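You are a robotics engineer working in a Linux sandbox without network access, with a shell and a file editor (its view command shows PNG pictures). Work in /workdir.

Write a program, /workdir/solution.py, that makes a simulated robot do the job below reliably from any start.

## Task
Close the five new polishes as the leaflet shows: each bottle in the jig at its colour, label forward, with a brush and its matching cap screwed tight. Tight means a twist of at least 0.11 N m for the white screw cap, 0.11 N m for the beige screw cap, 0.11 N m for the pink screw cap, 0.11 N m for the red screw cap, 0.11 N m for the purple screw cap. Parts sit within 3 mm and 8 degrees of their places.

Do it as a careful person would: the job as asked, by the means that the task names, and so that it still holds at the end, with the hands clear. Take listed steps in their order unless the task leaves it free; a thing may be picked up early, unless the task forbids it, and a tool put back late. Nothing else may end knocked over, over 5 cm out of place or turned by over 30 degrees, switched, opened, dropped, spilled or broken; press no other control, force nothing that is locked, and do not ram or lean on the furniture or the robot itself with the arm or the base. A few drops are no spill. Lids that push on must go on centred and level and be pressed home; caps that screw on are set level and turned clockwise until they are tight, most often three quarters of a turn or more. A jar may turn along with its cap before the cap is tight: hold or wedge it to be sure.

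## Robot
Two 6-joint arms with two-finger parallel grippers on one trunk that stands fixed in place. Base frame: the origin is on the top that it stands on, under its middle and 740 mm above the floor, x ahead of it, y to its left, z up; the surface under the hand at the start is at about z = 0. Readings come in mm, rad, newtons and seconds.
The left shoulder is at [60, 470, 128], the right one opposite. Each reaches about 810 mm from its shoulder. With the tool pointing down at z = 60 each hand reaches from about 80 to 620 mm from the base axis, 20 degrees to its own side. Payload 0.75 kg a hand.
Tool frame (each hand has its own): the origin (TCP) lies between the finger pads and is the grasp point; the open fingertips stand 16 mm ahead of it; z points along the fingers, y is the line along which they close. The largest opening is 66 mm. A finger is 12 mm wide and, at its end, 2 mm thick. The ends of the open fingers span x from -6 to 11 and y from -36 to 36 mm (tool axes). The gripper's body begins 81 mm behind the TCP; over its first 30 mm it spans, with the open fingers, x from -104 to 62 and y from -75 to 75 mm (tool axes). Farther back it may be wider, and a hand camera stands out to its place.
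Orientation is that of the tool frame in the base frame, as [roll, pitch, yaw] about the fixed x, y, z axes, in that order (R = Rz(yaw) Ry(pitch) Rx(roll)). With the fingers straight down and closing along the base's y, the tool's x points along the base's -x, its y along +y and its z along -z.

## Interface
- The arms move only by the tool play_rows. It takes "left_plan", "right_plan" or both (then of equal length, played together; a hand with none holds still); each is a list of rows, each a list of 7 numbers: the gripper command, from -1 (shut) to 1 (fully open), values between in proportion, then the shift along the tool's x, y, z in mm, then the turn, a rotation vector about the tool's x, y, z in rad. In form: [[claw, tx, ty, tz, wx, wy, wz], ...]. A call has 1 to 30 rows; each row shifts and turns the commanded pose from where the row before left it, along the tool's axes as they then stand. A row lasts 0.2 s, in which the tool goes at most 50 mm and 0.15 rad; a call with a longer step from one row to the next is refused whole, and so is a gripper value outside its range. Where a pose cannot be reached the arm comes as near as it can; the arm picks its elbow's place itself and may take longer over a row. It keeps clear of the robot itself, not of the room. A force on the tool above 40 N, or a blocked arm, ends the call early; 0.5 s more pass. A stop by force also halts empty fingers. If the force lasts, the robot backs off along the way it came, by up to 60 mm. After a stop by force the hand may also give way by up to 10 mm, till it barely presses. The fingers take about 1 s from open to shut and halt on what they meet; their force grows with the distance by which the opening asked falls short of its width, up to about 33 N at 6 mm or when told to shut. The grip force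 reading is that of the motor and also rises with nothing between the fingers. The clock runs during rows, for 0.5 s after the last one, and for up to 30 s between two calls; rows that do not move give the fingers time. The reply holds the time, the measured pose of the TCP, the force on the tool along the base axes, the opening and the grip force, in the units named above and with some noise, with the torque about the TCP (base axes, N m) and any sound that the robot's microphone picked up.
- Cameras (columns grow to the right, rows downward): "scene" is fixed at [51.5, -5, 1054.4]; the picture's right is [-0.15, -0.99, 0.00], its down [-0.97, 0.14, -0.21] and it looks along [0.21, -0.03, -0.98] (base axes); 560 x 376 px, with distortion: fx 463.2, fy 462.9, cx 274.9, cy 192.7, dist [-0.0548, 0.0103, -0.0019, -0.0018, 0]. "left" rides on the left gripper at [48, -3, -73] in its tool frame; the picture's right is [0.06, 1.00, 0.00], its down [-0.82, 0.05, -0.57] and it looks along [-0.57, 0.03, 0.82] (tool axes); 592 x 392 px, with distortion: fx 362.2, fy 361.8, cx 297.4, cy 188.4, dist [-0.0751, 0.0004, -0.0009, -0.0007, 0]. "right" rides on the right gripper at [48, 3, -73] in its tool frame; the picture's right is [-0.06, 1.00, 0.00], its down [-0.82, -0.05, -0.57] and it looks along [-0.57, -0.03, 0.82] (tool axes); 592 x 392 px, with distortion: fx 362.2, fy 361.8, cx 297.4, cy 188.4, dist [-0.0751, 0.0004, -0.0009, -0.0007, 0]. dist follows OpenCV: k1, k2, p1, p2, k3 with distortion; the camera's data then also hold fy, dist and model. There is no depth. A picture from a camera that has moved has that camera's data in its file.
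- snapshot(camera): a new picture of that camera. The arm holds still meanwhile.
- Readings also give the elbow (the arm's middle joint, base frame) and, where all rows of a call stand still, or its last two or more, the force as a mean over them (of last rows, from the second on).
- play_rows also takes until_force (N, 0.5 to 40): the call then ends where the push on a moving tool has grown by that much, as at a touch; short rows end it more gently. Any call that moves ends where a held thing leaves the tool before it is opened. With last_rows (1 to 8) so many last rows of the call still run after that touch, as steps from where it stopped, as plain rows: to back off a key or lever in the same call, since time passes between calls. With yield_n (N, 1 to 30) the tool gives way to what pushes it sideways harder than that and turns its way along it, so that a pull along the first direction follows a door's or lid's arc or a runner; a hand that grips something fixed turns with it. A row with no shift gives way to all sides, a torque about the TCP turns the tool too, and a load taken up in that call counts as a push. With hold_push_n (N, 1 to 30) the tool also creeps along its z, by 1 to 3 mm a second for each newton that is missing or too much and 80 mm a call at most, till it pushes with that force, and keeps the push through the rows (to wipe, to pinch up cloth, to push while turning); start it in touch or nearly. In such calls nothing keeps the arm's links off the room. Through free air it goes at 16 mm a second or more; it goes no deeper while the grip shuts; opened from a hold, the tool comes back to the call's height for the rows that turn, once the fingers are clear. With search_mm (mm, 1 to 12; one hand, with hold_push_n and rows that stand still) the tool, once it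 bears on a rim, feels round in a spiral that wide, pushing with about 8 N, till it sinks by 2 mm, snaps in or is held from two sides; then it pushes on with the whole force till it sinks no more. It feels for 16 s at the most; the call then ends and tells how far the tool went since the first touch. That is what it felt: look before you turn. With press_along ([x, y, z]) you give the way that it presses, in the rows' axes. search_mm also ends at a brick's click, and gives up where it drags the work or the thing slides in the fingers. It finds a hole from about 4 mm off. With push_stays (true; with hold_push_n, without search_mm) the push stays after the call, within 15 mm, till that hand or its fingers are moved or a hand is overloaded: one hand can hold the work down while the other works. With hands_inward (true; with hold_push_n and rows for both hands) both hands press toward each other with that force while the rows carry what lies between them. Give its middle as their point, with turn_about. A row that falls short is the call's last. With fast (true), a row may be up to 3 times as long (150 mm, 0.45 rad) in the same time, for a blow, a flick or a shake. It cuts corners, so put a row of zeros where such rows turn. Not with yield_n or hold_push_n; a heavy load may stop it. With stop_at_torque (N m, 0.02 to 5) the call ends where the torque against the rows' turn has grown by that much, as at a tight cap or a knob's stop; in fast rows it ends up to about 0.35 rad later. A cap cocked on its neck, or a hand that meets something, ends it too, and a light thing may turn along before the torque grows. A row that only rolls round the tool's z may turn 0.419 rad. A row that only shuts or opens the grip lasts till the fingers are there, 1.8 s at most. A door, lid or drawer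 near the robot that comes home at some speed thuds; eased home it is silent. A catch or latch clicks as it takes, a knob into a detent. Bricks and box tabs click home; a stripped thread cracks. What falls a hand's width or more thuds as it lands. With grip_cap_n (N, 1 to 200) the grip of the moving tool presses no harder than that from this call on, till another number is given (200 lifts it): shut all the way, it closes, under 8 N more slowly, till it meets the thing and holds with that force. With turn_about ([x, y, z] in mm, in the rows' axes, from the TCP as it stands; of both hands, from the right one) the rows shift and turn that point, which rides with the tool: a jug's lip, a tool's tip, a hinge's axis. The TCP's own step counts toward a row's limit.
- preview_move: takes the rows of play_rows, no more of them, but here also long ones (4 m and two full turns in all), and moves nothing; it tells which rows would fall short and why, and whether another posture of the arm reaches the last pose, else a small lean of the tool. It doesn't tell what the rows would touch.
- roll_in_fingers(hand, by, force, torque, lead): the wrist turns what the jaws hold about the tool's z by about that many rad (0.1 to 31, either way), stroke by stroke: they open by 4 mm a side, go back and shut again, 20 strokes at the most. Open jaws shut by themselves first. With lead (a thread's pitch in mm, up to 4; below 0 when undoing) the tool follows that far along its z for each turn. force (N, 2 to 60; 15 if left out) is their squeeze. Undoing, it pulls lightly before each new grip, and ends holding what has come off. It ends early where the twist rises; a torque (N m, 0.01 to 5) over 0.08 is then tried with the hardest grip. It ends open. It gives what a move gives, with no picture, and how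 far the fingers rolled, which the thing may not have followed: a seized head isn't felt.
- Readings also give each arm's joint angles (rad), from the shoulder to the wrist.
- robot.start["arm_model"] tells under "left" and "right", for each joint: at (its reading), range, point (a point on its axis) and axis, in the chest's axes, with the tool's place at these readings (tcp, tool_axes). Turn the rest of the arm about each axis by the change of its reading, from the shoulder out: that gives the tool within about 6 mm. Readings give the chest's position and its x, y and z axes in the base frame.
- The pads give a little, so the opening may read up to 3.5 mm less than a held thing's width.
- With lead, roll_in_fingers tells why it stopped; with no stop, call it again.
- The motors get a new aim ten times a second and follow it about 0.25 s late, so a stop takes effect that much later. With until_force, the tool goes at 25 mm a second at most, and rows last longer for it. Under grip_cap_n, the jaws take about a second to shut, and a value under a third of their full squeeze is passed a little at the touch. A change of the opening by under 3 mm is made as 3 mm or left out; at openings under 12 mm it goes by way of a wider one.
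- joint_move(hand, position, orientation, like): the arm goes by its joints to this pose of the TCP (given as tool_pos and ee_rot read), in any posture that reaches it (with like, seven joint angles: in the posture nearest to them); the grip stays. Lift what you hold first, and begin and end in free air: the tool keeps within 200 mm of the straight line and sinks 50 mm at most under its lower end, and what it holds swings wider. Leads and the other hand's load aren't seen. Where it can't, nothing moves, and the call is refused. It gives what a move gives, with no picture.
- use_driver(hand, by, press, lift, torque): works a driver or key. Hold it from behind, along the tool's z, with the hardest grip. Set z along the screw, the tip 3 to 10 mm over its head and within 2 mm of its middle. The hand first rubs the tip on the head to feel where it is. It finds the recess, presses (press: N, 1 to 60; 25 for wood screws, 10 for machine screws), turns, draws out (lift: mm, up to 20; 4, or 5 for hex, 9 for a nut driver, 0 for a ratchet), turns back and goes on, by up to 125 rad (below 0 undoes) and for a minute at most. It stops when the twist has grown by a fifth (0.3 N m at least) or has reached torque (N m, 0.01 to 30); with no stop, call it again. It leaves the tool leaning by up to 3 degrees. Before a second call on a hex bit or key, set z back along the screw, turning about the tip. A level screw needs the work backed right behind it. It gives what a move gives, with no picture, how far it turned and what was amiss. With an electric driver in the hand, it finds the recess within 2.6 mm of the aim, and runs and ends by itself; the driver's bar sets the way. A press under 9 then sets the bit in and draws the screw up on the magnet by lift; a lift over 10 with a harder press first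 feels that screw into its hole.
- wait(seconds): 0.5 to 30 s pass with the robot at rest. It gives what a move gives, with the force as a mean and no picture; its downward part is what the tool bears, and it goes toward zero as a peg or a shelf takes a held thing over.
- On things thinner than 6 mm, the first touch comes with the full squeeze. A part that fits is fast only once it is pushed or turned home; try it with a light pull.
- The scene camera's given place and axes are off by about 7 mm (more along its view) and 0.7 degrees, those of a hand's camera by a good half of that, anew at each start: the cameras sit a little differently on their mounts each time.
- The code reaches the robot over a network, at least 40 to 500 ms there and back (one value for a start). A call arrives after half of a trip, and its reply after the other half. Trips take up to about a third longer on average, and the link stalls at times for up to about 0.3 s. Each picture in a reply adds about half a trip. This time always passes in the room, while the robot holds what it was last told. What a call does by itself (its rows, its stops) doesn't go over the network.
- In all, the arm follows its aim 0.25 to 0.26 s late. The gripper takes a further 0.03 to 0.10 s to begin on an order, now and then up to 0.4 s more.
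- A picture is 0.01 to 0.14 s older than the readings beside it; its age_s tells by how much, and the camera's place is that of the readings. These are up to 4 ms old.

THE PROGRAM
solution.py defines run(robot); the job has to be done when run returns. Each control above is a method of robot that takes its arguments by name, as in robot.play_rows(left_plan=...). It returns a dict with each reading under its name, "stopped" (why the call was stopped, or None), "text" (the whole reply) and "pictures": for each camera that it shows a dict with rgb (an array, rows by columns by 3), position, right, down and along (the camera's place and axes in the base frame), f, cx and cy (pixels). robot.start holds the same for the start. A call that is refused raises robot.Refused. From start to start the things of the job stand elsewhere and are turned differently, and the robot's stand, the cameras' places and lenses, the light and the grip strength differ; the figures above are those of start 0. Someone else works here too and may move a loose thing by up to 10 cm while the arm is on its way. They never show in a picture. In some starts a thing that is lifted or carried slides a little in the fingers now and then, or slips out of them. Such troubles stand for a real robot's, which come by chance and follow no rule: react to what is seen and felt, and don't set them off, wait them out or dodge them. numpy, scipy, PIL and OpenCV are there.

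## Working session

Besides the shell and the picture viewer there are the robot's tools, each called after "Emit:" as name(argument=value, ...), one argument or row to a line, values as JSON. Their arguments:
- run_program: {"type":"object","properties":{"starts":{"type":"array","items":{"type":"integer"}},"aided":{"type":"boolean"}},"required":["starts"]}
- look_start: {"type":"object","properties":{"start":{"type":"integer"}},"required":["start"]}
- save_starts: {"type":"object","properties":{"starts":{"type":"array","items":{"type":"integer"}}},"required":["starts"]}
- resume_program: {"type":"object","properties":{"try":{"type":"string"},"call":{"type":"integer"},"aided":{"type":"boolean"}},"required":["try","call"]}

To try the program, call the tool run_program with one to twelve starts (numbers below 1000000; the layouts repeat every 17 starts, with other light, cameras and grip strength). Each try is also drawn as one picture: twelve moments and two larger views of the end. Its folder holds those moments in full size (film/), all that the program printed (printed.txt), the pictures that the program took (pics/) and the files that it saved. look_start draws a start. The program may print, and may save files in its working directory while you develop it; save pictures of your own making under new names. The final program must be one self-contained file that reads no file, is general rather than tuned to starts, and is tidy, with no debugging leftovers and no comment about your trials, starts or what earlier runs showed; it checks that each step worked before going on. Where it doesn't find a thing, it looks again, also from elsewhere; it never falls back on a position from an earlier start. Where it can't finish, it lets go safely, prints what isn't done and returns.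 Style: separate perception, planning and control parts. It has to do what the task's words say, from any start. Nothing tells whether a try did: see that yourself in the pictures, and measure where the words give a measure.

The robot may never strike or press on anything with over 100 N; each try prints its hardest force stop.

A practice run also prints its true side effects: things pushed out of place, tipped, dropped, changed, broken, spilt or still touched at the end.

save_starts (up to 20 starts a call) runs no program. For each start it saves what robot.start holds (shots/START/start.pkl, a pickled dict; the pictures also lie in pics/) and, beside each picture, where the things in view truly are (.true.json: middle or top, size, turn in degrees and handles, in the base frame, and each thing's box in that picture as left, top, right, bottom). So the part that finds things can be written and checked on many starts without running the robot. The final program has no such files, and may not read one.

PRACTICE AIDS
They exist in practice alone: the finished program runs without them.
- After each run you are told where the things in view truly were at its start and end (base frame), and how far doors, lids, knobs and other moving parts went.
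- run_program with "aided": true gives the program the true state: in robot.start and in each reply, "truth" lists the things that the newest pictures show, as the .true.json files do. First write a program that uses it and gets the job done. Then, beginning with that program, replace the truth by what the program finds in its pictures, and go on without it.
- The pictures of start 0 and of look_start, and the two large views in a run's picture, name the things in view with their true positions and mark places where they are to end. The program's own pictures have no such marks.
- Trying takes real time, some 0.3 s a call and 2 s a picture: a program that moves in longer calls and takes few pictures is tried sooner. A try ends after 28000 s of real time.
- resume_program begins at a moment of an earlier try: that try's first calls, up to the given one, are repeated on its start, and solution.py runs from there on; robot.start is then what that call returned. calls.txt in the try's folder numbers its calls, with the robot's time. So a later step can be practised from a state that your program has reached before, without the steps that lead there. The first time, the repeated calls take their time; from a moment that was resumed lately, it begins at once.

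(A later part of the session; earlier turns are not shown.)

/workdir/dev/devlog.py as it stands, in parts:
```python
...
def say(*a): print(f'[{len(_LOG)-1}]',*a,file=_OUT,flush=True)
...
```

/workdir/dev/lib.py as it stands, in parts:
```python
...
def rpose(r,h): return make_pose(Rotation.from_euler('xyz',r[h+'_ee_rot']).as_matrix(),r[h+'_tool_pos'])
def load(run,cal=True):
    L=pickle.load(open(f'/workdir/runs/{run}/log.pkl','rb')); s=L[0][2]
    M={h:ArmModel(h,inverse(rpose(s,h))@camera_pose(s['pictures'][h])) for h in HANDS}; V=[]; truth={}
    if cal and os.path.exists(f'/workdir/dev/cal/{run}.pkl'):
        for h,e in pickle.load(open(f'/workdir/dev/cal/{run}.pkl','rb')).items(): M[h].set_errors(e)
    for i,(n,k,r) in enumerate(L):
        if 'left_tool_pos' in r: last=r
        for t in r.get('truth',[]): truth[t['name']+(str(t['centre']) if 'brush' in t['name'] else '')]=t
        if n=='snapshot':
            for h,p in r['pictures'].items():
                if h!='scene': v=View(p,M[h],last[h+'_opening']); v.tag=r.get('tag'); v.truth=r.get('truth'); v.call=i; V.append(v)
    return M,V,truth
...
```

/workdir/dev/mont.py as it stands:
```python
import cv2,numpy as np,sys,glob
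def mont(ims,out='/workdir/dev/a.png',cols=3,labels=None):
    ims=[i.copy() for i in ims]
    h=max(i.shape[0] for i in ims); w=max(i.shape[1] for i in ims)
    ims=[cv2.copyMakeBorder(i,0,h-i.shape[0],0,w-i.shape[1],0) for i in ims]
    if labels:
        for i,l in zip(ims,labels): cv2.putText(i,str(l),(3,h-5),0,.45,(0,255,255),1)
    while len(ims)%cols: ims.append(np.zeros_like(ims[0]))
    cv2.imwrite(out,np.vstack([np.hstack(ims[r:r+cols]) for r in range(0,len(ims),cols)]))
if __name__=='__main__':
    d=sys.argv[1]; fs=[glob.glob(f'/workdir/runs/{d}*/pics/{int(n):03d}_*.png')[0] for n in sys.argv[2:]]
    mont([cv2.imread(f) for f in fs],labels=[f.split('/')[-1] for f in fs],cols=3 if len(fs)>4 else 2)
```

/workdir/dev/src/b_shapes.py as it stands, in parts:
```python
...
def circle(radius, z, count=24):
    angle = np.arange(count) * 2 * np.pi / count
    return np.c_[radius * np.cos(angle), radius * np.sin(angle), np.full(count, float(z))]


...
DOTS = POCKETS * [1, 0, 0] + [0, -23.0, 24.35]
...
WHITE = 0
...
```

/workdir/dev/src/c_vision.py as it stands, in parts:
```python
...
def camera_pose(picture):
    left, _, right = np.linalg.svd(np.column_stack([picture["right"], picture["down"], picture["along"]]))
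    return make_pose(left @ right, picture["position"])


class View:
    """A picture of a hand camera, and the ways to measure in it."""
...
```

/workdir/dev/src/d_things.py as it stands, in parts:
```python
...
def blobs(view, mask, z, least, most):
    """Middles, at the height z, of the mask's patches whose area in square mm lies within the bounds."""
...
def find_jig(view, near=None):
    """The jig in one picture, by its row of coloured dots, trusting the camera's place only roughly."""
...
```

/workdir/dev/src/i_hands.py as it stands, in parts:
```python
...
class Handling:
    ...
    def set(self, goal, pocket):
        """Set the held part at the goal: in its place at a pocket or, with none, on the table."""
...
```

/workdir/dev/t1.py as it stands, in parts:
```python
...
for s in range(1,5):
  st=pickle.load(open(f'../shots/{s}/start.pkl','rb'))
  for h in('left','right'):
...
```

```bash
cd /workdir; wc runs/014_start0/out.txt; cut -c1-220 runs/014_start0/out.txt | head -190
```

```text
  532  6833 42907 runs/014_start0/out.txt
[26]   jig left 0.63 0.5
[26]   jig left 0.72 1.4
[26]   jig right 0.83 0.3
[29]   jig left 0.74 1.2
[31]   jig left 0.81 0.9
[33]   jig left 0.74 1.3
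[35]   jig left 0.7 3.4
[37]   jig left 0.66 1.2
[39]   jig left 0.64 1.4
[41]   jig left 0.7 1.1
[43]   jig left 0.67 0.7
[45]   jig left 0.68 0.7
[47]   jig left 0.64 0.6
[50]   jig right 0.77 0.6
[52]   jig right 0.77 0.5
[54]   jig right 0.75 0.7
[56]   jig right 0.74 2.0
[58]   jig right 0.69 0.8
[60]   jig right 0.73 0.8
[62]   jig right 0.75 1.1
[64]   jig right 0.81 0.8
[66]   jig right 0.75 0.9
[68]   jig right 0.73 0.7
[68] CAL {'left': [-0.011068458975587711, 0.002123828875928795, 0.0005419316043567679, 0.06655977639956573, -0.0034559705791029536, -0.03519833088895494, -3.908835538454483, -0.5459213282363333, 0.82475983019381, 0.00202
[68]   found white bottle [272.27 272.25  34.56] 0.75
[68]   found white cap [ 171.31 -360.86   11.33] 0.9
[68]   found beige bottle [344.99 211.38  34.51] 0.75
[68]   found beige cap [ 187.23 -124.01   11.44] 1.08
[68]   found pink bottle [296.58 331.57  34.87] 0.79
[68]   found pink cap [ 358.88 -416.13   11.03] 1.06
[68]   found red bottle [320.34 268.92  34.22] 0.72
[68]   found red cap [ 168.93 -215.73   11.57] 1.07
[68]   found purple bottle [272.89 210.53  34.39] 0.79
[68]   found purple cap [ 286.56 -276.14   18.88] 1.06
[68] MAP jig [300.7   4.7] -89.43637487796425 leaflet [482.86  26.94] rack [ 356.02 -262.63]
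[71]   follow white bottle 0 (array([-0.38,  0.43, -0.29]), array([-0.09,  0.05,  0.15,  0.02, -0.03, -0.03])) 0.67
[71]   evidence white bottle [0.  0.  0.  1.6] True
[71]   follow beige bottle 0 (array([ 1.14, -0.57, -0.45]), array([-0.07,  0.04,  0.1 , -0.02, -0.  , -0.34])) 0.67
[71]   evidence beige bottle [ 0.    0.   -0.57  1.6 ] True
[71]   follow purple bottle 0 (array([ 0.21, -0.18, -0.33]), array([-0.06,  0.04,  0.09, -0.02, -0.02, -0.48])) 0.62
[71]   evidence purple bottle [ 0.   0.  -1.6  1.6] True
[73]   follow beige bottle 1 (array([-1.57,  0.72,  0.73]), array([-0.14,  0.04,  0.04,  0.04, -0.04,  0.88])) 0.71
[73]   evidence beige bottle [ 0.    0.   -0.85  3.  ] True
[73]   follow red bottle 0 (array([ 0.02,  0.76, -0.92]), array([-0.16, -0.03,  0.1 ,  0.06,  0.1 , -2.9 ])) 0.67
[73]   evidence red bottle [1.6 0.  0.  0. ] True
[73]   follow purple bottle 1 (array([-0.39,  0.29,  0.3 ]), array([-0.03, -0.  , -0.16,  0.01,  0.01,  0.15])) 0.89
[73]   evidence purple bottle [ 0.   0.  -1.6  1.6] True
[73] MOVE purple bottle 4 left 20.0 20.0 True 2.8 [272.72 210.63  34.36]
[76]   follow purple bottle 2 (array([-0.02,  0.04,  0.02]), array([-0.02,  0.14,  0.13, -0.03,  0.02,  1.34])) 0.7
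[77]    settle [(0.7, -0.1)] [-0.19 -0.22  0.25]
[78]   follow beige bottle 2 (array([ 0.14,  0.02, -0.17]), array([ 0.07, -0.02, -0.1 , -0.06,  0.04,  0.58])) 0.56
[78]   follow purple bottle 3 (array([0.  , 0.03, 0.04]), array([-0.  ,  0.41,  0.39,  0.04, -0.01,  0.92])) 0.64
[79]    settle [(0.4, 1.3)] [-0.21 -0.05  0.01]
[83]    settle [(1.0, 2.2), (1.7, 2.5), (1.9, 1.0), (0.9, 1.4)] [-0.28 -0.26  0.14]
[84]   gripped purple bottle 27.3 [-0.16  1.04 -1.27  0.38  0.3   0.25]
[84]   LOST purple bottle [272.7  210.7   34.42]
[85]   HOLD purple bottle [-0.39 -0.01  0.52 -0.09  0.43  0.04] 0.6 [-0.942, 0.0, -0.3355, 10.7841, -0.0, 1.0, 0.0, -0.0, 0.3355, -0.0, -0.942, 34.1134]
[87]   HOLD purple bottle [-0.64 -0.09  0.74 -0.01 -0.09 -0.03] 0.66 [-0.942, 0.0, -0.3355, 10.7841, -0.0, 1.0, 0.0, -0.0, 0.3355, -0.0, -0.942, 34.1134]
[89]   HOLD purple bottle [-0.32 -0.17  0.44 -0.08  0.29  0.04] 0.65 [-0.942, 0.0, -0.3355, 10.7841, -0.0, 1.0, 0.0, -0.0, 0.3355, -0.0, -0.942, 34.1134]
[89]   AIM [-0.13  0.14 -0.13] 0.73 0.09
[89]   over 26.0 [  2.81  -0.35 -40.6 ]
[90]    settle [(0.2, 1.1)] [-0.4   0.26  0.32]
[91]   HOLD purple bottle [-0.49 -0.15  0.59  0.03  0.   -0.02] 0.68 [-0.942, 0.0, -0.3355, 10.7841, -0.0, 1.0, 0.0, -0.0, 0.3355, -0.0, -0.942, 34.1134]
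[91]   AIM [ 0.06  0.26 -0.2 ] 0.72 0.1
[91]   over 18.0 [  0.34   0.66 -24.86]
[96]    settle [(1.0, -2.3), (0.6, 3.9), (1.3, 4.0), (1.4, 2.6), (0.6, -0.3)] [0.05 0.02 0.32]
[97]   HOLD purple bottle [-0.4  -0.22  0.39  0.03 -0.22 -0.02] 0.67 [-0.942, 0.0, -0.3355, 10.7841, -0.0, 1.0, 0.0, -0.0, 0.3355, -0.0, -0.942, 34.1134]
[97]   AIM [-0.08  0.   -0.12] 0.75 0.11
[97]   over 18.0 [ -0.61  -0.09 -18.48]
[104]    settle [(0.9, -1.6), (1.5, -5.9), (1.3, -3.9), (1.3, 2.6), (1.5, 3.9), (0.6, 4.1), (0.4, 3.1)] [-0.29  0.03  0.29]
[105]   down 11.5 [-0.47 -0.15 10.14] [6.6, -15.5, -0.7]
[106]   down 5.0 [-0.28 -0.21  7.35] [-3.5, 6.0, -1.2]
[107]   down -1.5 [ 0.07 -0.46  4.76] [-0.2, 0.6, 1.9]
[109] SETBACK the purple bottle does not go in
[112]   HOLD purple bottle [-0.82 -0.15  0.55 -0.01 -1.52 -0.08] 0.63 [-0.942, 0.0, -0.3355, 10.7841, -0.0, 1.0, 0.0, -0.0, 0.3355, -0.0, -0.942, 34.1134]
[112]   AIM [ 0.14  0.16 -0.12] 0.75 0.08
[112]   over 26.0 [  0.73   1.51 -47.11]
[116]    settle [(0.8, 1.3), (0.8, 5.4), (0.8, 0.1), (0.4, 2.6)] [-0.02 -0.03  0.14]
[117]   HOLD purple bottle [-0.39 -0.26  0.38  0.07 -0.18 -0.03] 0.67 [-0.942, 0.0, -0.3355, 10.7841, -0.0, 1.0, 0.0, -0.0, 0.3355, -0.0, -0.942, 34.1134]
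[117]   AIM [-0.12 -0.07 -0.17] 0.74 0.11
[117]   over 18.0 [ -0.15  -0.97 -23.48]
[119]    settle [(1.7, 3.1), (0.3, -0.4)] [ 0.39  0.15 -0.23]
[120]   HOLD purple bottle [-0.39 -0.25  0.32  0.07 -0.29 -0.05] 0.66 [-0.942, 0.0, -0.3355, 10.7841, -0.0, 1.0, 0.0, -0.0, 0.3355, -0.0, -0.942, 34.1134]
[120]   AIM [-0.12  0.12 -0.1 ] 0.73 0.11
[120]   over 18.0 [ -0.19   0.47 -18.42]
[121]   down 11.5 [ 0.4  -0.78 17.32] [3.0, -6.9, 0.3]
[123] SETBACK the purple bottle does not go in
[126]   HOLD purple bottle [ 0.2  -0.19  2.93 -0.12 -2.57 -0.05] 0.67 [-0.942, 0.0, -0.3355, 10.7841, -0.0, 1.0, 0.0, -0.0, 0.3355, -0.0, -0.942, 34.1134]
[126]   AIM [-0.24  0.09 -0.12] 0.74 0.07
[126]   over 26.0 [ -1.44   2.93 -45.07]
[132]    settle [(2.5, 1.2), (0.9, 1.6), (0.8, 7.8), (0.6, 5.5), (1.5, 2.9), (0.3, -0.9)] [0.08 0.22 0.01]
[133]   HOLD purple bottle [ 0.84 -0.25  2.78 -0.1  -0.39 -0.  ] 0.69 [-0.942, 0.0, -0.3355, 10.7841, -0.0, 1.0, 0.0, -0.0, 0.3355, -0.0, -0.942, 34.1134]
[133]   AIM [-0.1   0.19 -0.06] 0.69 0.09
[133]   over 18.0 [  0.43  -1.33 -26.84]
[136]    settle [(1.1, -0.5), (1.0, -0.8), (0.1, -1.1)] [ 0.05 -0.11  0.01]
[137]   HOLD purple bottle [ 0.97 -0.43  2.45  0.05 -0.65 -0.09] 0.64 [-0.942, 0.0, -0.3355, 10.7841, -0.0, 1.0, 0.0, -0.0, 0.3355, -0.0, -0.942, 34.1134]
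[137]   AIM [-0.1  -0.01 -0.07] 0.72 0.11
[137]   over 18.0 [  0.32  -0.45 -19.37]
[138]   down 11.5 [ 0.77  0.47 16.02] [-0.9, 2.5, 0.7]
[140] SETBACK the purple bottle does not go in
[143]   HOLD purple bottle [ 0.78 -0.22  2.99 -0.1  -0.15 -0.  ] 0.66 [-0.942, 0.0, -0.3355, 10.7841, -0.0, 1.0, 0.0, -0.0, 0.3355, -0.0, -0.942, 34.1134]
[143]   AIM [-0.16  0.11 -0.15] 0.73 0.07
[143]   over 26.0 [  0.3   -0.36 -44.12]
[149]    settle [(0.6, -2.4), (0.9, 3.3), (0.7, -2.5), (1.9, 0.3), (1.2, 1.7), (0.5, 2.6)] [-0.16  0.07 -0.32]
[150]   HOLD purple bottle [ 0.93 -0.33  2.62  0.03 -0.36 -0.09] 0.66 [-0.942, 0.0, -0.3355, 10.7841, -0.0, 1.0, 0.0, -0.0, 0.3355, -0.0, -0.942, 34.1134]
[150]   AIM [-0.06  0.14 -0.09] 0.74 0.1
[150]   over 18.0 [ -0.25  -0.18 -23.68]
[153]    settle [(1.1, -0.1), (1.7, 2.9), (0.5, 0.1)] [-0.39 -0.09  0.27]
[154]   HOLD purple bottle [ 0.86 -0.32  2.74 -0.   -0.44 -0.08] 0.66 [-0.942, 0.0, -0.3355, 10.7841, -0.0, 1.0, 0.0, -0.0, 0.3355, -0.0, -0.942, 34.1134]
[154]   AIM [-0.08  0.29 -0.11] 0.76 0.11
[154]   over 18.0 [ -0.26  -0.13 -17.77]
[155]   down 11.5 [ 1.8  -2.62 15.79] [3.5, -7.5, 0.9]
[157] SETBACK the purple bottle does not go in
[160]   HOLD purple bottle [ 0.83 -0.21  2.83 -0.15 -0.34 -0.01] 0.71 [-0.942, 0.0, -0.3355, 10.7841, -0.0, 1.0, 0.0, -0.0, 0.3355, -0.0, -0.942, 34.1134]
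[160]   AIM [ 0.15  0.14 -0.15] 0.75 0.09
[160]   over 26.0 [  0.22  -0.34 -34.75]
[161]    settle [(0.1, -0.9)] [-0.16  0.   -0.09]
[162]   HOLD purple bottle [ 0.91 -0.32  2.66 -0.01 -0.41 -0.06] 0.67 [-0.942, 0.0, -0.3355, 10.7841, -0.0, 1.0, 0.0, -0.0, 0.3355, -0.0, -0.942, 34.1134]
[162]   AIM [-0.06  0.25 -0.12] 0.75 0.09
[162]   over 18.0 [  0.    -0.04 -27.02]
[163]    settle [(0.2, -1.9)] [ 0.08 -0.15  0.01]
[164]   HOLD purple bottle [ 0.92 -0.4   2.6   0.05 -0.52 -0.1 ] 0.65 [-0.942, 0.0, -0.3355, 10.7841, -0.0, 1.0, 0.0, -0.0, 0.3355, -0.0, -0.942, 34.1134]
[164]   AIM [ 0.15  0.12 -0.15] 0.76 0.11
[164]   over 18.0 [  0.39   0.03 -19.95]
[165]   down 11.5 [-0.51 -0.24 12.26] [3.0, -5.1, 0.7]
[166]   down 5.0 [-0.42 -0.92  7.97] [-3.8, 7.3, -0.2]
[167]   down -1.5 [-0.44 -1.23  6.85] [-2.4, 4.8, 3.9]
[169] SETBACK the purple bottle does not go in
[172]   HOLD purple bottle [ 0.18 -0.19  2.79 -0.11 -2.79 -0.02] 0.68 [-0.942, 0.0, -0.3355, 10.7841, -0.0, 1.0, 0.0, -0.0, 0.3355, -0.0, -0.942, 34.1134]
[172]   AIM [ 0.06  0.27 -0.15] 0.75 0.07
[172]   over 26.0 [ -0.54   2.5  -46.18]
[174]    settle [(2.0, 1.6), (0.3, 2.1)] [-0.21  0.13 -0.18]
[175]   HOLD purple bottle [ 0.93 -0.4   2.66  0.05 -0.43 -0.09] 0.66 [-0.942, 0.0, -0.3355, 10.7841, -0.0, 1.0, 0.0, -0.0, 0.3355, -0.0, -0.942, 34.1134]
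[175]   AIM [ 0.03  0.15 -0.13] 0.75 0.11
[175]   over 18.0 [  0.12  -2.24 -23.87]
[181]    settle [(1.4, 6.3), (1.0, 3.9), (2.1, -0.5), (0.9, 1.4), (2.0, 1.3), (0.7, -0.1)] [0.05 0.26 0.1 ]
[182]   HOLD purple bottle [ 0.9  -0.44  2.41  0.06  0.01 -0.11] 0.63 [-0.942, 0.0, -0.3355, 10.7841, -0.0, 1.0, 0.0, -0.0, 0.3355, -0.0, -0.942, 34.1134]
[182]   AIM [-0.12  0.26 -0.17] 0.75 0.11
[182]   over 18.0 [  0.19  -0.84 -18.35]
[185]    settle [(1.0, -3.6), (1.8, -1.9), (0.3, -0.7)] [-0.06 -0.24 -0.02]
[186]   down 11.5 [ 0.39 -0.17 13.96] [1.9, -3.3, 1.9]
[187]   down 5.0 [-0.25 -0.01  5.22] [1.5, -3.9, 2.3]
[188]   down -1.5 [-0.01 -1.21  0.9 ] [2.6, -1.9, 9.6]
[192]   SEAT purple bottle [ 0.32 -0.01  0.82 -0.45 -0.5   0.72] 0.71
[195]   follow beige bottle 2 (array([ 0.18,  0.  , -0.05]), array([ 0.24, -0.31, -0.44, -0.03, -0.03,  2.43])) 0.68
[195]   follow red bottle 1 (array([-0.25, -0.46,  0.87]), array([ 0.11, -0.28, -0.48,  0.01, -0.06,  0.16])) 0.85
[195]   evidence red bottle [ 0.   -0.59  0.    1.6 ] True
[195] MOVE red bottle 3 left 10.0 10.0 True 2.9 [320.11 269.21  34.17]
[198]   follow red bottle 2 (array([-0.08, -0.18,  0.08]), array([-0.45, -0.04,  0.73, -0.01,  0.01, -0.48])) 0.8
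[200]    settle [(0.7, -3.4), (1.0, 1.1)] [-0.29  0.07 -0.09]
[201]   follow red bottle 3 (array([0.01, 0.03, 0.13]), array([-0.07,  0.04,  0.32, -0.05, -0.08, -0.01])) 0.68
[203]    settle [(1.1, 0.5), (0.4, 1.3)] [-0.06 -0.05  0.01]
[207]    settle [(0.9, -0.3), (1.2, 2.7), (1.2, 1.4), (0.5, -0.4)] [ 0.05 -0.04 -0.15]
[208]   gripped red bottle 27.3 [ 0.32 -0.08  1.35  0.04 -0.1  -0.06]
[208]   LOST red bottle [320.05 269.06  34.38]
[209]   HOLD red bottle [-0.38 -0.15  0.01  0.1  -0.36 -0.  ] 0.66 [-0.9845, 0.0, -0.1752, 8.5069, -0.0, 1.0, -0.0, 0.0, 0.1752, -0.0, -0.9845, 37.3465]
[211]   HOLD red bottle [-0.44 -0.16 -0.04  0.05 -0.26 -0.04] 0.65 [-0.9845, 0.0, -0.1752, 8.5069, -0.0, 1.0, -0.0, 0.0, 0.1752, -0.0, -0.9845, 37.3465]
[213]   HOLD red bottle [-0.58 -0.16  0.18  0.07 -0.27 -0.03] 0.79 [-0.9845, 0.0, -0.1752, 8.5069, -0.0, 1.0, -0.0, 0.0, 0.1752, -0.0, -0.9845, 37.3465]
[213]   AIM [-0.13  0.13 -0.06] 0.72 0.1
[213]   over 26.0 [  1.37   1.34 -44.13]
[219]    settle [(1.4, 5.3), (2.4, 4.5), (1.5, 2.7), (1.3, 2.1), (1.7, 1.5), (0.8, 1.0)] [0.01 0.32 0.12]
[220]   HOLD red bottle [-0.59 -0.25  0.12  0.21 -0.33 -0.12] 0.76 [-0.9845, 0.0, -0.1752, 8.5069, -0.0, 1.0, -0.0, 0.0, 0.1752, -0.0, -0.9845, 37.3465]
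[220]   AIM [ 0.09  0.09 -0.05] 0.68 0.15
[220]   over 18.0 [ -0.23   0.47 -25.02]
[224]    settle [(1.4, -4.2), (0.8, -0.2), (0.6, 0.5), (0.5, 0.5)] [ 0.02 -0.12 -0.05]
[225]   HOLD red bottle [-0.42 -0.27 -0.19  0.05 -0.25 -0.07] 0.72 [-0.9845, 0.0, -0.1752, 8.5069, -0.0, 1.0, -0.0, 0.0, 0.1752, -0.0, -0.9845, 37.3465]
[225]   AIM [-0.03  0.31 -0.12] 0.65 0.18
[225]   over 18.0 [  0.29  -0.04 -17.76]
[226]   down 11.5 [-0.93 -0.17  9.75] [-3.3, 4.5, -0.6]
[227]   down 5.0 [-0.86 -0.12  3.42] [-4.6, 8.8, -0.2]
[228]   down -1.5 [-0.08 -1.01  0.53] [2.2, -6.1, 9.6]
[232]   SEAT red bottle [ 0.32  0.14  1.1   0.32 -0.13 -0.19] 0.79
[235]   follow white bottle 1 (array([ 0.36, -0.09, -0.07]), array([ 0.54, -0.75,  0.28,  0.02, -0.05,  1.62])) 0.58
[235]   follow beige bottle 3 (array([-0.04,  0.04,  0.35]), array([ 0.21, -0.34,  0.49, -0.  ,  0.02,  2.29])) 0.75
[235]   follow pink bottle 0 (array([ 0.44, -0.6 ,  0.08]), array([-0.38,  0.8 ,  0.46, -0.02, -0.01, -0.46])) 0.66
[235]   evidence pink bottle [ 0.    0.   -1.34 -1.56] False
[237]   follow white bottle 1 (array([ 0.13, -0.09,  0.15]), array([-0.03, -0.66,  0.46, -0.06, -0.  , -2.04])) 0.66
[237]   evidence white bottle [ 0.   -1.59 -1.6   1.6 ] True
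[237]   follow pink bottle 1 (array([-0.28,  0.81,  0.02]), array([-0.01,  0.03, -0.1 , -0.02,  0.01, -0.95])) 0.76
[237]   evidence pink bottle [-1.03 -2.   -1.6   0.  ] False
[240]   follow white bottle 2 (array([-0.08, -0.1 , -0.04]), array([ 0.08, -0.18,  0.16,  0.04,  0.01, -1.16])) 0.72
[240]   follow pink bottle 2 (array([-0.19, -0.26, -0.23]), array([-0.23,  0.05, -0.36,  0.02,  0.01,  0.8 ])) 0.6
[240]   evidence pink bottle [ 1.6 -2.  -2.  -1.6] True
[240] MOVE pink bottle 2 left 0.0 0.0 True 3.0 [296.55 331.51  34.73]
[243]   follow pink bottle 3 (array([-0.09,  0.03, -0.08]), array([-0.12,  0.04,  0.13,  0.02, -0.06,  0.23])) 0.78
[244]    settle [(0.3, -0.2)] [ 0.   -0.09 -0.12]
[245]   follow pink bottle 4 (array([-0.05,  0.08, -0.05]), array([-0.09,  0.03,  0.11, -0.05, -0.07, -0.06])) 0.74
[246]    settle [(0.6, 0.5)] [ 0.1  -0.07 -0.02]
[247]    settle [(0.4, 0.2)] [0.18 0.02 0.  ]
[248]   gripped pink bottle 27.3 [ 0.16  0.45 -0.5   0.29 -0.25  0.21]
```

View /workdir/runs/014_start5/film.png

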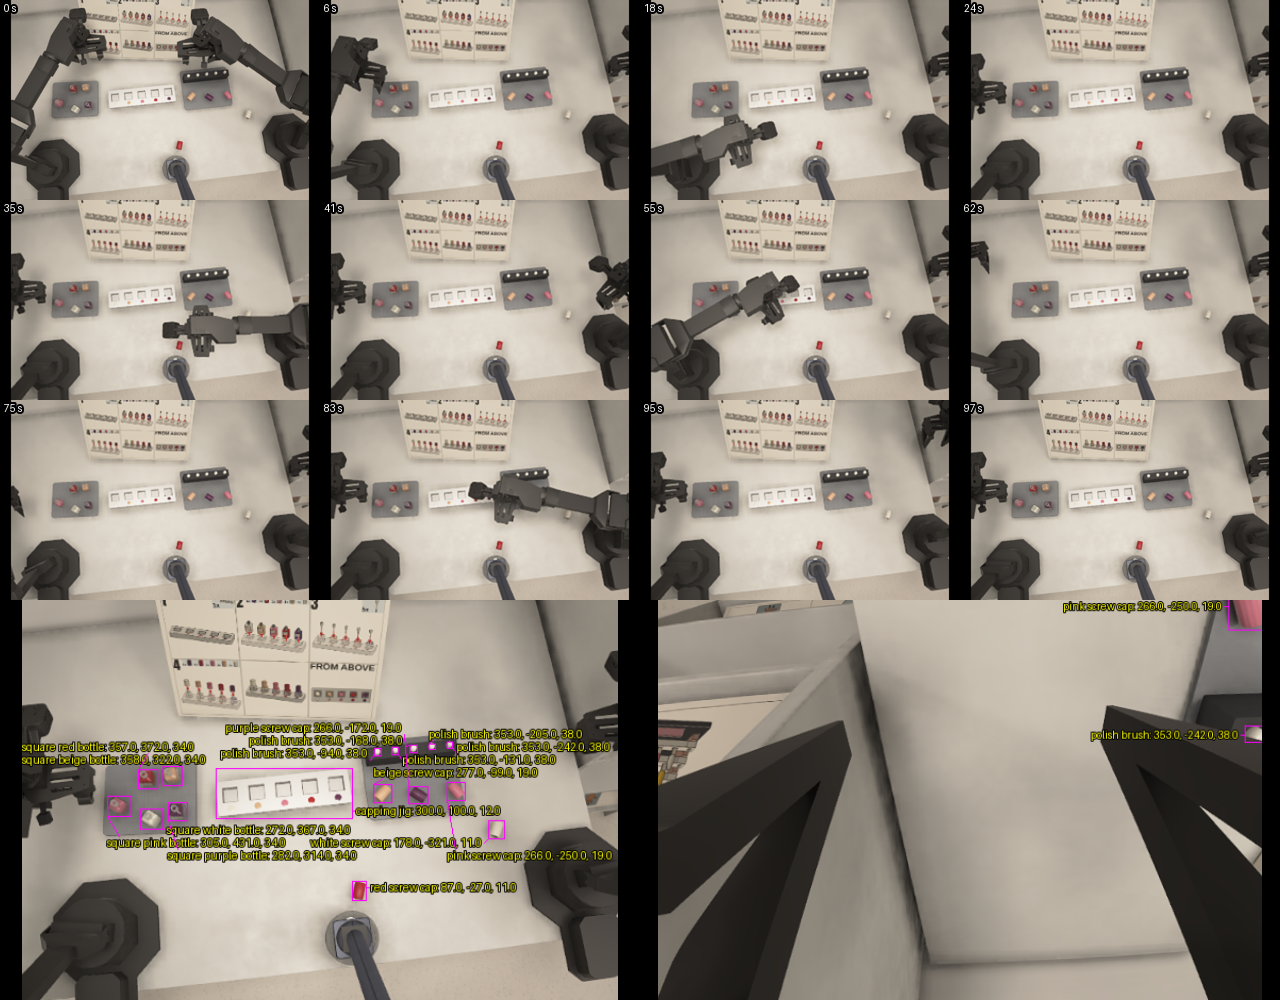

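```bash
cd /workdir/dev; python - <<'E'
import re
s=open('lib.py').read()
if 'def dec' not in s:
    s=s.replace("def load(run,cal=True):\n    L=pickle.load(open(f'/workdir/runs/{run}/log.pkl','rb'));","def say(*a): print(*a)\ndef dec(p): return p if p['rgb'].ndim==3 else {**p,'rgb':cv2.imdecode(p['rgb'],1)}\ndef logof(run): return pickle.load(open(f'/workdir/runs/{run}/log.pkl','rb'))\ndef load(run,cal=True):\n    L=logof(run);")
    s=s.replace("v=View(p,M[h]","v=View(dec(p),M[h]")
    open('lib.py','w').write(s)
E
python - <<'E'
from lib import *
L=logof('014_start5')
for i,(n,k,r) in enumerate(L):
    if n=='play_rows': 
        h='left' if 'left_plan' in k else 'right'
        print(i,h,len(k[h+'_plan']),r['t'],r[h+'_tool_pos'],np.round(r[h+'_ee_rot'],2),r[h+'_elbow'],r[h+'_force'],r['stopped'])
print(L[53][2]['text'])
E
cat ../runs/014_start5/printed.txt; ls ../runs/014_start5 ../shots | head -60
```

```text
1 right 16 3.9 [270.3, -445.3, 218.6] [ 3.13  0.   -3.14] [-29.0, -479.0, 420.9] [4.4, 1.0, 2.7] None
2 left 8 6.2 [307.0, 399.0, 213.1] [-3.14 -0.35  2.89] [85.1, 463.1, 432.9] [4.3, -1.3, 1.5] None
4 left 8 9.1 [305.0, 249.3, 209.2] [ 3.14 -0.36  2.43] [135.0, 403.2, 417.0] [-3.2, 2.9, -1.8] None
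6 left 8 11.8 [315.3, 90.2, 162.6] [ 3.13 -0.35  2.17] [186.1, 282.1, 334.1] [-4.7, 7.5, -2.4] None
8 left 10 14.9 [104.7, 102.5, 209.5] [ 3.14 -0.36  1.7 ] [77.0, 329.9, 400.1] [0.5, -7.9, 2.2] None
10 left 8 17.7 [100.3, 263.8, 211.7] [-3.14 -0.33  1.78] [55.1, 492.9, 432.9] [0.9, -4.3, 2.0] None
12 left 10 20.8 [174.4, 397.6, 212.7] [-3.13 -0.34  2.62] [-24.1, 520.2, 418.2] [3.5, -1.2, 0.2] None
14 left 9 23.8 [266.7, 450.8, 218.3] [-3.13 -0.01 -3.13] [-30.2, 477.0, 420.0] [-1.7, -0.7, -1.4] None
15 right 7 25.9 [304.2, -402.3, 207.4] [ 3.14 -0.36 -2.89] [84.9, -463.0, 433.2] [-4.2, -1.5, -2.2] None
17 right 8 28.7 [308.2, -251.7, 209.9] [-3.14 -0.35 -2.44] [135.0, -403.9, 416.9] [-4.3, -3.5, -2.5] None
19 right 8 31.4 [315.4, -89.9, 160.7] [-3.14 -0.36 -2.17] [187.2, -280.0, 331.0] [-5.2, -9.3, -3.4] None
21 right 10 34.6 [100.9, -101.7, 203.2] [-3.12 -0.35 -1.7 ] [75.0, -331.1, 400.2] [0.5, 8.2, 1.3] None
23 right 8 37.3 [101.2, -263.5, 211.6] [ 3.14 -0.34 -1.78] [56.0, -490.0, 433.1] [0.6, 5.3, 2.0] None
25 right 11 40.7 [176.3, -399.1, 209.9] [ 3.13 -0.34 -2.62] [-24.1, -518.2, 418.0] [4.0, 1.7, 2.0] None
27 right 9 45.1 [266.4, -447.5, 219.0] [ 3.14 -0.02 -3.14] [-28.0, -478.9, 420.8] [-3.5, -0.8, -3.0] None
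28 left 19 49.7 [195.6, 54.4, 199.9] [ 3.12 -0.18  1.9 ] [112.9, 304.1, 378.9] [-2.2, 7.6, -3.4] None
30 left 8 52.4 [362.3, 71.2, 185.9] [ 3.14 -0.01  2.22] [184.0, 307.0, 355.0] [-4.4, 6.6, -1.3] None
32 left 9 55.3 [205.2, 175.6, 207.0] [ 3.14 -0.35  2.05] [104.0, 382.0, 417.9] [3.4, -5.8, 0.8] None
34 left 12 58.9 [429.3, 325.4, 208.4] [-3.13 -0.36  2.78] [215.8, 410.1, 383.7] [-6.6, 2.9, -2.9] None
36 left 10 62.0 [378.8, 509.6, 208.4] [-3.13 -0.36 -3.  ] [152.1, 481.9, 420.0] [6.4, 0.2, 1.2] None
38 left 20 67.2 [17.9, 184.6, 203.1] [ 3.12 -0.37  1.45] [50.1, 406.9, 427.0] [-0.7, -5.4, 0.4] None
40 left 8 69.9 [18.7, 325.5, 213.3] [ 3.13 -0.35  1.34] [82.1, 548.0, 422.8] [0.5, -3.5, 1.7] None
42 left 22 75.4 [221.8, 526.4, 206.5] [-3.13 -0.38 -2.78] [10.1, 451.9, 429.1] [-1.8, -0.7, -1.8] None
44 left 8 78.2 [270.8, 447.3, 218.1] [ 3.14 -0.01 -3.14] [-26.1, 479.0, 422.1] [1.1, -0.1, -2.0] None
45 right 19 82.7 [200.6, -56.4, 200.2] [-3.12 -0.18 -1.91] [114.9, -304.1, 379.0] [-2.2, -7.9, -3.0] None
47 right 8 85.5 [362.8, -72.5, 183.9] [ 3.14 -0.01 -2.23] [184.1, -308.1, 356.0] [-5.5, -7.4, -2.4] None
49 right 9 88.4 [206.1, -175.6, 206.4] [-3.14 -0.35 -2.05] [104.0, -381.9, 417.9] [3.3, 6.4, 1.5] None
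51 right 12 91.9 [426.4, -323.0, 207.6] [ 3.13 -0.36 -2.77] [212.9, -410.1, 385.9] [-8.6, -2.8, -3.1] None
53 right 10 95.0 [384.4, -463.1, 209.3] [ 3.08 -0.34 -3.09] [152.1, -471.0, 420.0] [-1.5, 0.1, 0.0] stopped in row 10 (right hand): the arm was blocked (hand on something outside); the commanded pose is now the measured one
54 right 7 97.2 [269.1, -447.3, 219.5] [3.14 0.01 3.14] [-30.1, -480.1, 419.9] [4.5, 0.0, 2.6] None
t: 95.0
left_tool_pos: [271.5, 446.8, 220.1]
left_ee_rot: [3.141, 0.0, -3.136]
left_force: [-0.1, -0.5, -0.3]
left_mean force: [1.43, 0.23, 0.0]
left_moment: [0.01, -0.09, 0.01]
left_opening: 65.9
left_grasp_force: 0.0
left_joint angles: [0.108, -0.485, 0.0, 2.059, 0.0, 1.567, 0.112]
left_elbow: [-27.0, 479.1, 420.9]
right_tool_pos: [384.4, -463.1, 209.3]
right_ee_rot: [3.077, -0.337, -3.086]
right_force: [-1.5, 0.1, 0.0]
right_mean force: [20.85, 26.0, 7.34]
right_moment: [0.08, -0.05, -0.01]
right_opening: 65.9
right_grasp_force: 0.1
right_joint angles: [-0.005, 0.11, 0.0, 1.536, 0.045, 1.838, -0.047]
right_elbow: [152.1, -471.0, 420.0]
right joints allow a turn about the tool's z of: [2.967, -2.967]
chest position: [-0.1, -0.3, 128.1]
chest axes: [[1.0, -0.0002, 0.0], [0.0002, 1.0, 0.0], [0.0, 0.0, 1.0]]
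stops so far: 1
stopped in row 10 (right hand): the arm was blocked (hand on something outside); the commanded pose is now the measured one
not finished: the right arm was stopped: stopped in row 10 (right hand): the arm was blocked (hand on something outside); the commanded pose is now the measured one
../runs/014_start5:
calls.txt
film
film.png
log.pkl
out.txt
pics
printed.txt
solution.py

../shots:
0
1
10
11
12
13
14
15
16
2
3
4
5
6
7
8
9
```

```bash
cd /workdir/dev; python - <<'E'
from lib import *
ims=[]
for s in range(17):
    p=pickle.load(open(f'../shots/{s}/start.pkl','rb'))['pictures']['scene']
    im=p['rgb'][...,::-1].copy()
    C=camera_pose(p)
    def proj(P):
        l=(P-C[:3,3])@C[:3,:3]; x,y=l[:,0]/l[:,2],l[:,1]/l[:,2]; r=x*x+y*y; k=p['dist']; rad=1+r*(k[0]+r*k[1]); return np.c_[p['f']*x*rad+p['cx'],p['fy']*y*rad+p['cy']]
    for y in (-600,-500,500,600):
        for u in proj(np.c_[np.arange(0,600,50),np.full(12,y),np.zeros(12)]): cv2.circle(im,tuple(u.astype(int)),1,(0,255,0),-1)
    cv2.putText(im,str(s),(5,20),0,0.7,(0,0,255),2)
    ims.append(im)
cv2.imwrite('/tmp/a.png',np.vstack([np.hstack(ims[i:i+3]) for i in (0,3,6)]))
cv2.imwrite('/tmp/b.png',np.vstack([np.hstack((ims+ims[:1])[i:i+3]) for i in (9,12,15)]))
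E
```

```text
(no output)
```

View /tmp/a.png

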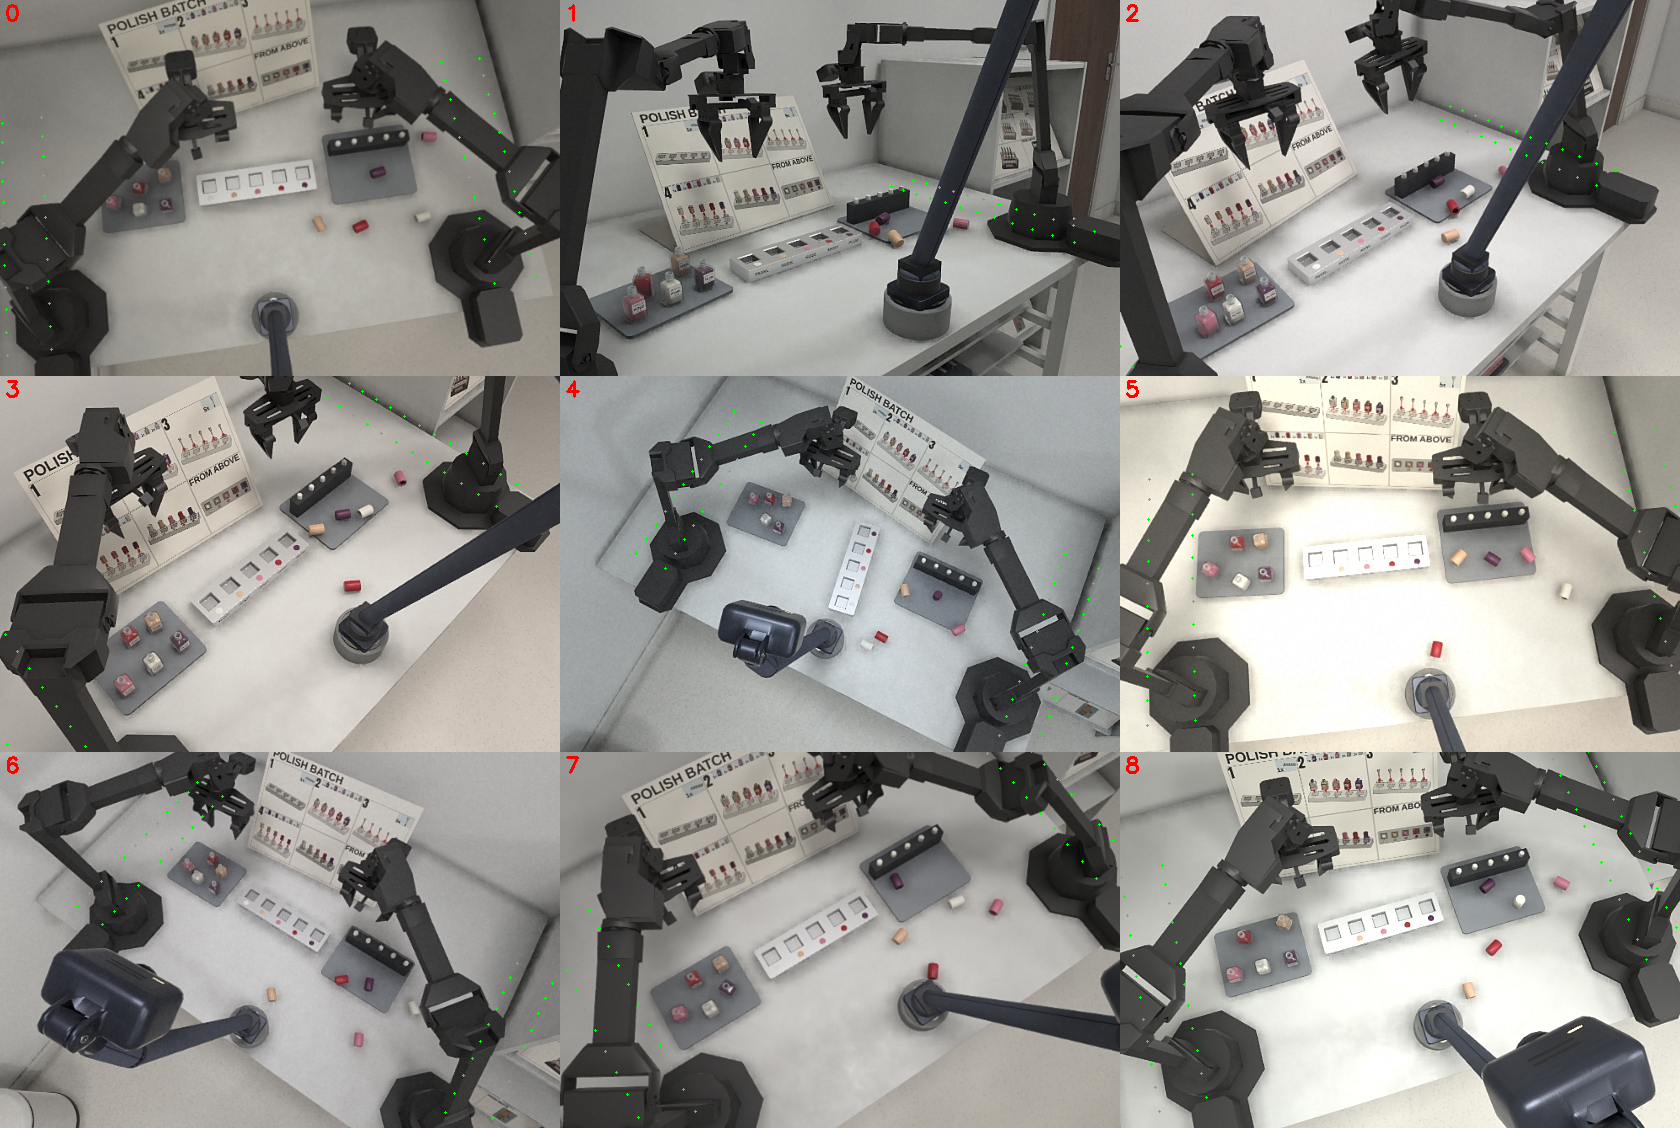

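View /tmp/b.png

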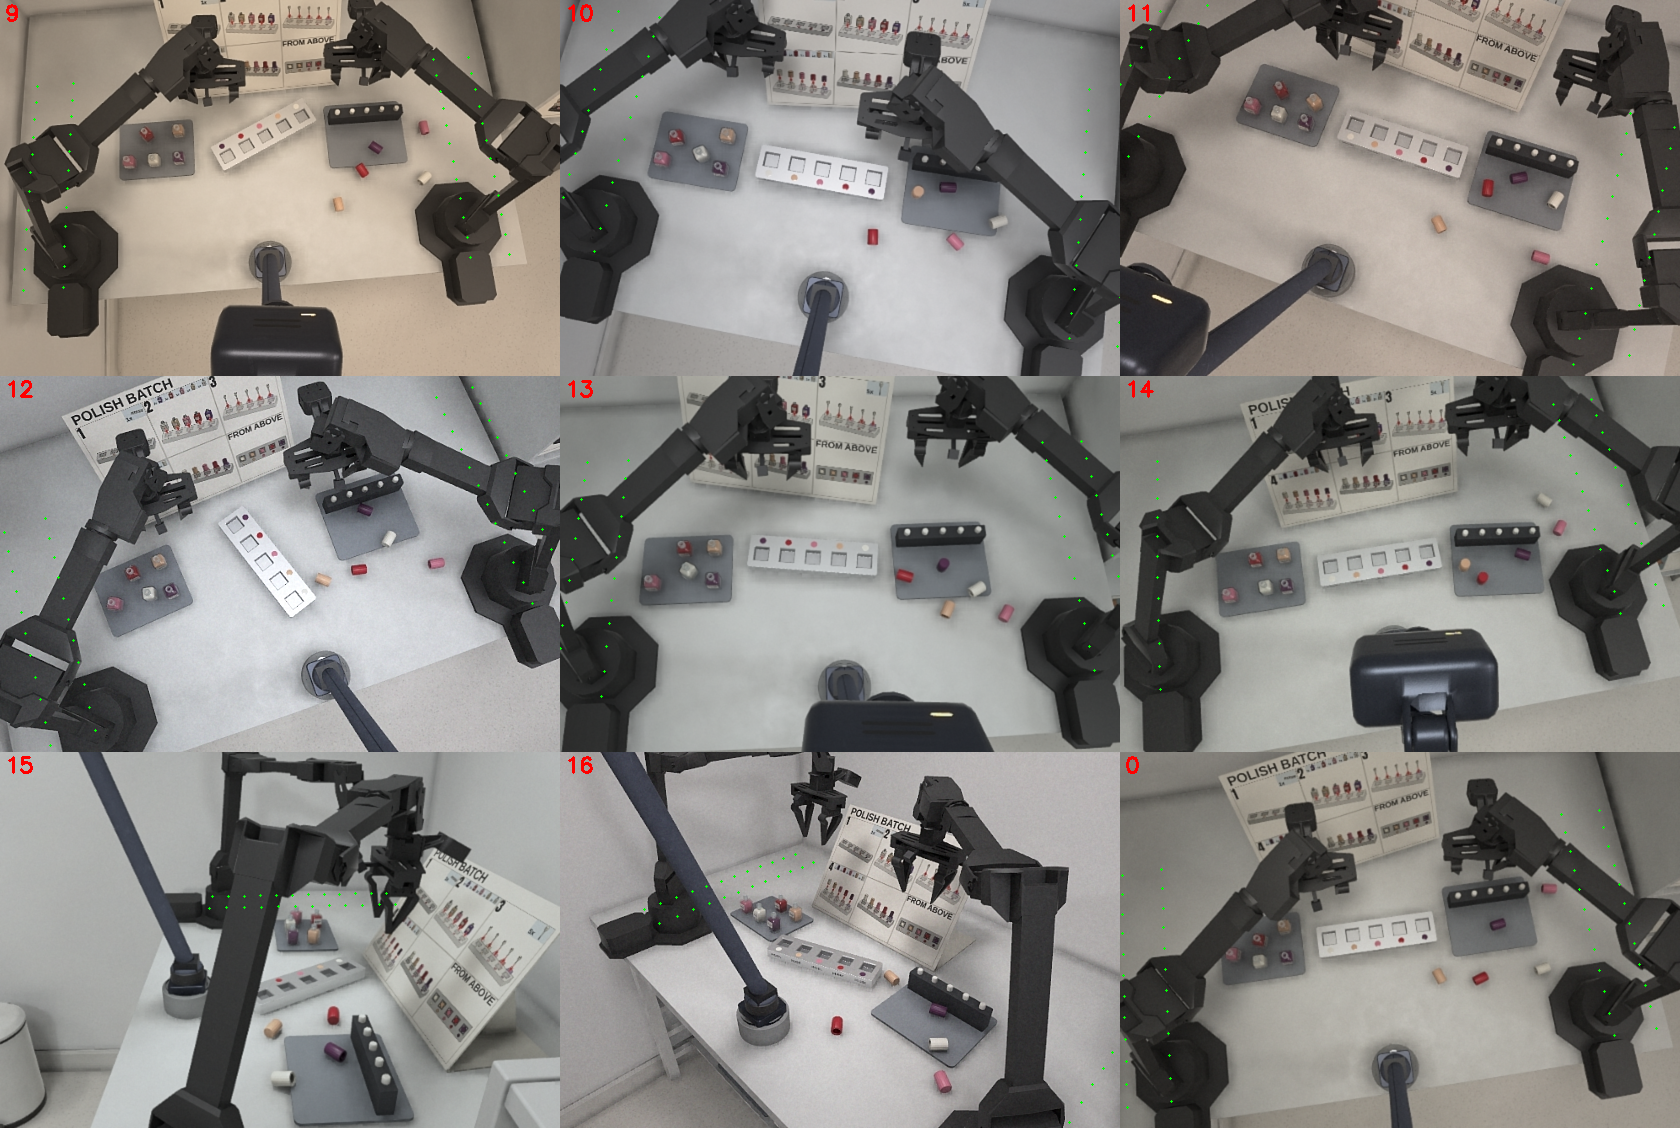

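```bash
cd /workdir/dev; python - <<'E'
from lib import *
T=pickle.load(open('truths.pkl','rb'))
for s in range(17):
    t=T[s] if not isinstance(T[s],dict) else list(T[s].values())
    j=[a for a in t if 'jig' in a['name']]; b=[a['centre'] for a in t if 'brush' in a['name']]; bo=[a['centre'] for a in t if 'bottle' in a['name']]
    print(s,j[0]['centre'] if j else None,j[0]['yaw'] if j else None,np.mean(b,0),np.mean(bo,0), set(a['name'] for a in t if not any(w in a['name'] for w in('jig','brush','bottle','cap'))))
M,V,truth=load('014_start5')
for v in V:
    d=blobs(v, v.colours > WHITE, DOTS[0, Z], 30, 300)
    print(v.call,v.model.hand,len(d),find_jig(v) is not None, v.model.table_tints[:1])
ims=[]
for v in V[:12]:
    pal=np.array([[0,0,0],[255,255,255],[0,200,255],[255,0,255],[0,0,255],[255,0,0]],np.uint8)
    ims.append(cv2.resize(np.hstack([v.picture['rgb'][...,::-1],pal[v.colours+1]]),None,fx=0.6,fy=0.6,interpolation=cv2.INTER_AREA))
cv2.imwrite('/tmp/a.png',np.vstack([np.hstack([ims[i],ims[i+6]]) for i in range(5)]))
E
```

```text
0 [300.0, 0.0, 12.0] -90.0 [ 353. -268.   38.] [303.  254.2  34. ] set()
1 [300.0, 0.0, 12.0] -90.0 [ 353. -268.   38.] [298.6 263.4  34. ] set()
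2 [250.0, 50.0, 12.0] -90.0 [ 303. -218.   38.] [261.2 306.4  34. ] set()
3 [250.0, 50.0, 12.0] -90.0 [ 303. -218.   38.] [254.6 305.6  34. ] set()
4 [217.0, 18.0, 12.0] 9.0 [ 303. -218.   38.] [260.83 309.83  29.  ] {'polish batch leaflet'}
5 [300.0, 100.0, 12.0] -90.0 [ 353. -168.   38.] [314.8 361.2  34. ] set()
6 [300.0, 100.0, 12.0] -90.0 [ 353. -168.   38.] [290.6 356.2  34. ] set()
7 [250.0, 100.0, 12.0] -90.0 [ 303. -168.   38.] [261.  356.8  34. ] set()
8 [250.0, 50.0, 12.0] -90.0 [ 303. -218.   38.] [255.4 310.   34. ] set()
9 [324.0, -8.0, 12.0] 116.0 [ 353. -268.   38.] [302.2 259.2  34. ] set()
10 [250.0, 50.0, 12.0] -90.0 [ 307.8 -226.    38. ] [245.4 311.6  34. ] set()
11 [300.0, -50.0, 12.0] -90.0 [ 354. -312.   38.] [294.2 209.   34. ] set()
12 [277.0, 39.0, 12.0] 19.0 [ 353. -218.   38.] [306.4 306.8  34. ] set()
13 [275.0, 51.0, 12.0] 83.0 [ 303. -218.   38.] [257.4 303.4  34. ] set()
14 [200.0, 0.0, 12.0] -90.0 [ 212.6 -267.4   38. ] [203.8 252.2  34. ] set()
15 [235.0, 56.0, 12.0] -150.0 [ 303. -218.   38.] [254.17 313.5   29.  ] {'polish batch leaflet'}
16 [224.0, 70.0, 12.0] -70.0 [ 303. -218.   38.] [252.8 305.6  34. ] set()
3 left 1 False [array([ 0.06, -0.08, -0.34], dtype=float32)]
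5 left 6 False [array([ 0.06, -0.08, -0.34], dtype=float32)]
7 left 3 False [array([ 0.06, -0.08, -0.34], dtype=float32)]
9 left 1 False [array([ 0.06, -0.08, -0.34], dtype=float32)]
11 left 3 False [array([ 0.06, -0.08, -0.34], dtype=float32)]
13 left 1 False [array([ 0.06, -0.08, -0.34], dtype=float32)]
16 right 0 False [array([ 0.05, -0.08, -0.18], dtype=float32)]
18 right 0 False [array([ 0.05, -0.08, -0.18], dtype=float32)]
20 right 4 False [array([ 0.05, -0.08, -0.18], dtype=float32)]
22 right 3 False [array([ 0.05, -0.08, -0.18], dtype=float32)]
24 right 1 False [array([ 0.05, -0.08, -0.18], dtype=float32)]
26 right 1 False [array([ 0.05, -0.08, -0.18], dtype=float32)]
29 left 4 True [array([ 0.06, -0.08, -0.34], dtype=float32)]
31 left 7 False [array([ 0.06, -0.08, -0.34], dtype=float32)]
33 left 6 True [array([ 0.06, -0.08, -0.34], dtype=float32)]
35 left 9 False [array([ 0.06, -0.08, -0.34], dtype=float32)]
37 left 2 False [array([ 0.06, -0.08, -0.34], dtype=float32)]
39 left 0 False [array([ 0.06, -0.08, -0.34], dtype=float32)]
41 left 0 False [array([ 0.06, -0.08, -0.34], dtype=float32)]
43 left 0 False [array([ 0.06, -0.08, -0.34], dtype=float32)]
46 right 4 True [array([ 0.05, -0.08, -0.18], dtype=float32)]
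48 right 13 False [array([ 0.05, -0.08, -0.18], dtype=float32)]
50 right 2 False [array([ 0.05, -0.08, -0.18], dtype=float32)]
52 right 0 False [array([ 0.05, -0.08, -0.18], dtype=float32)]
```

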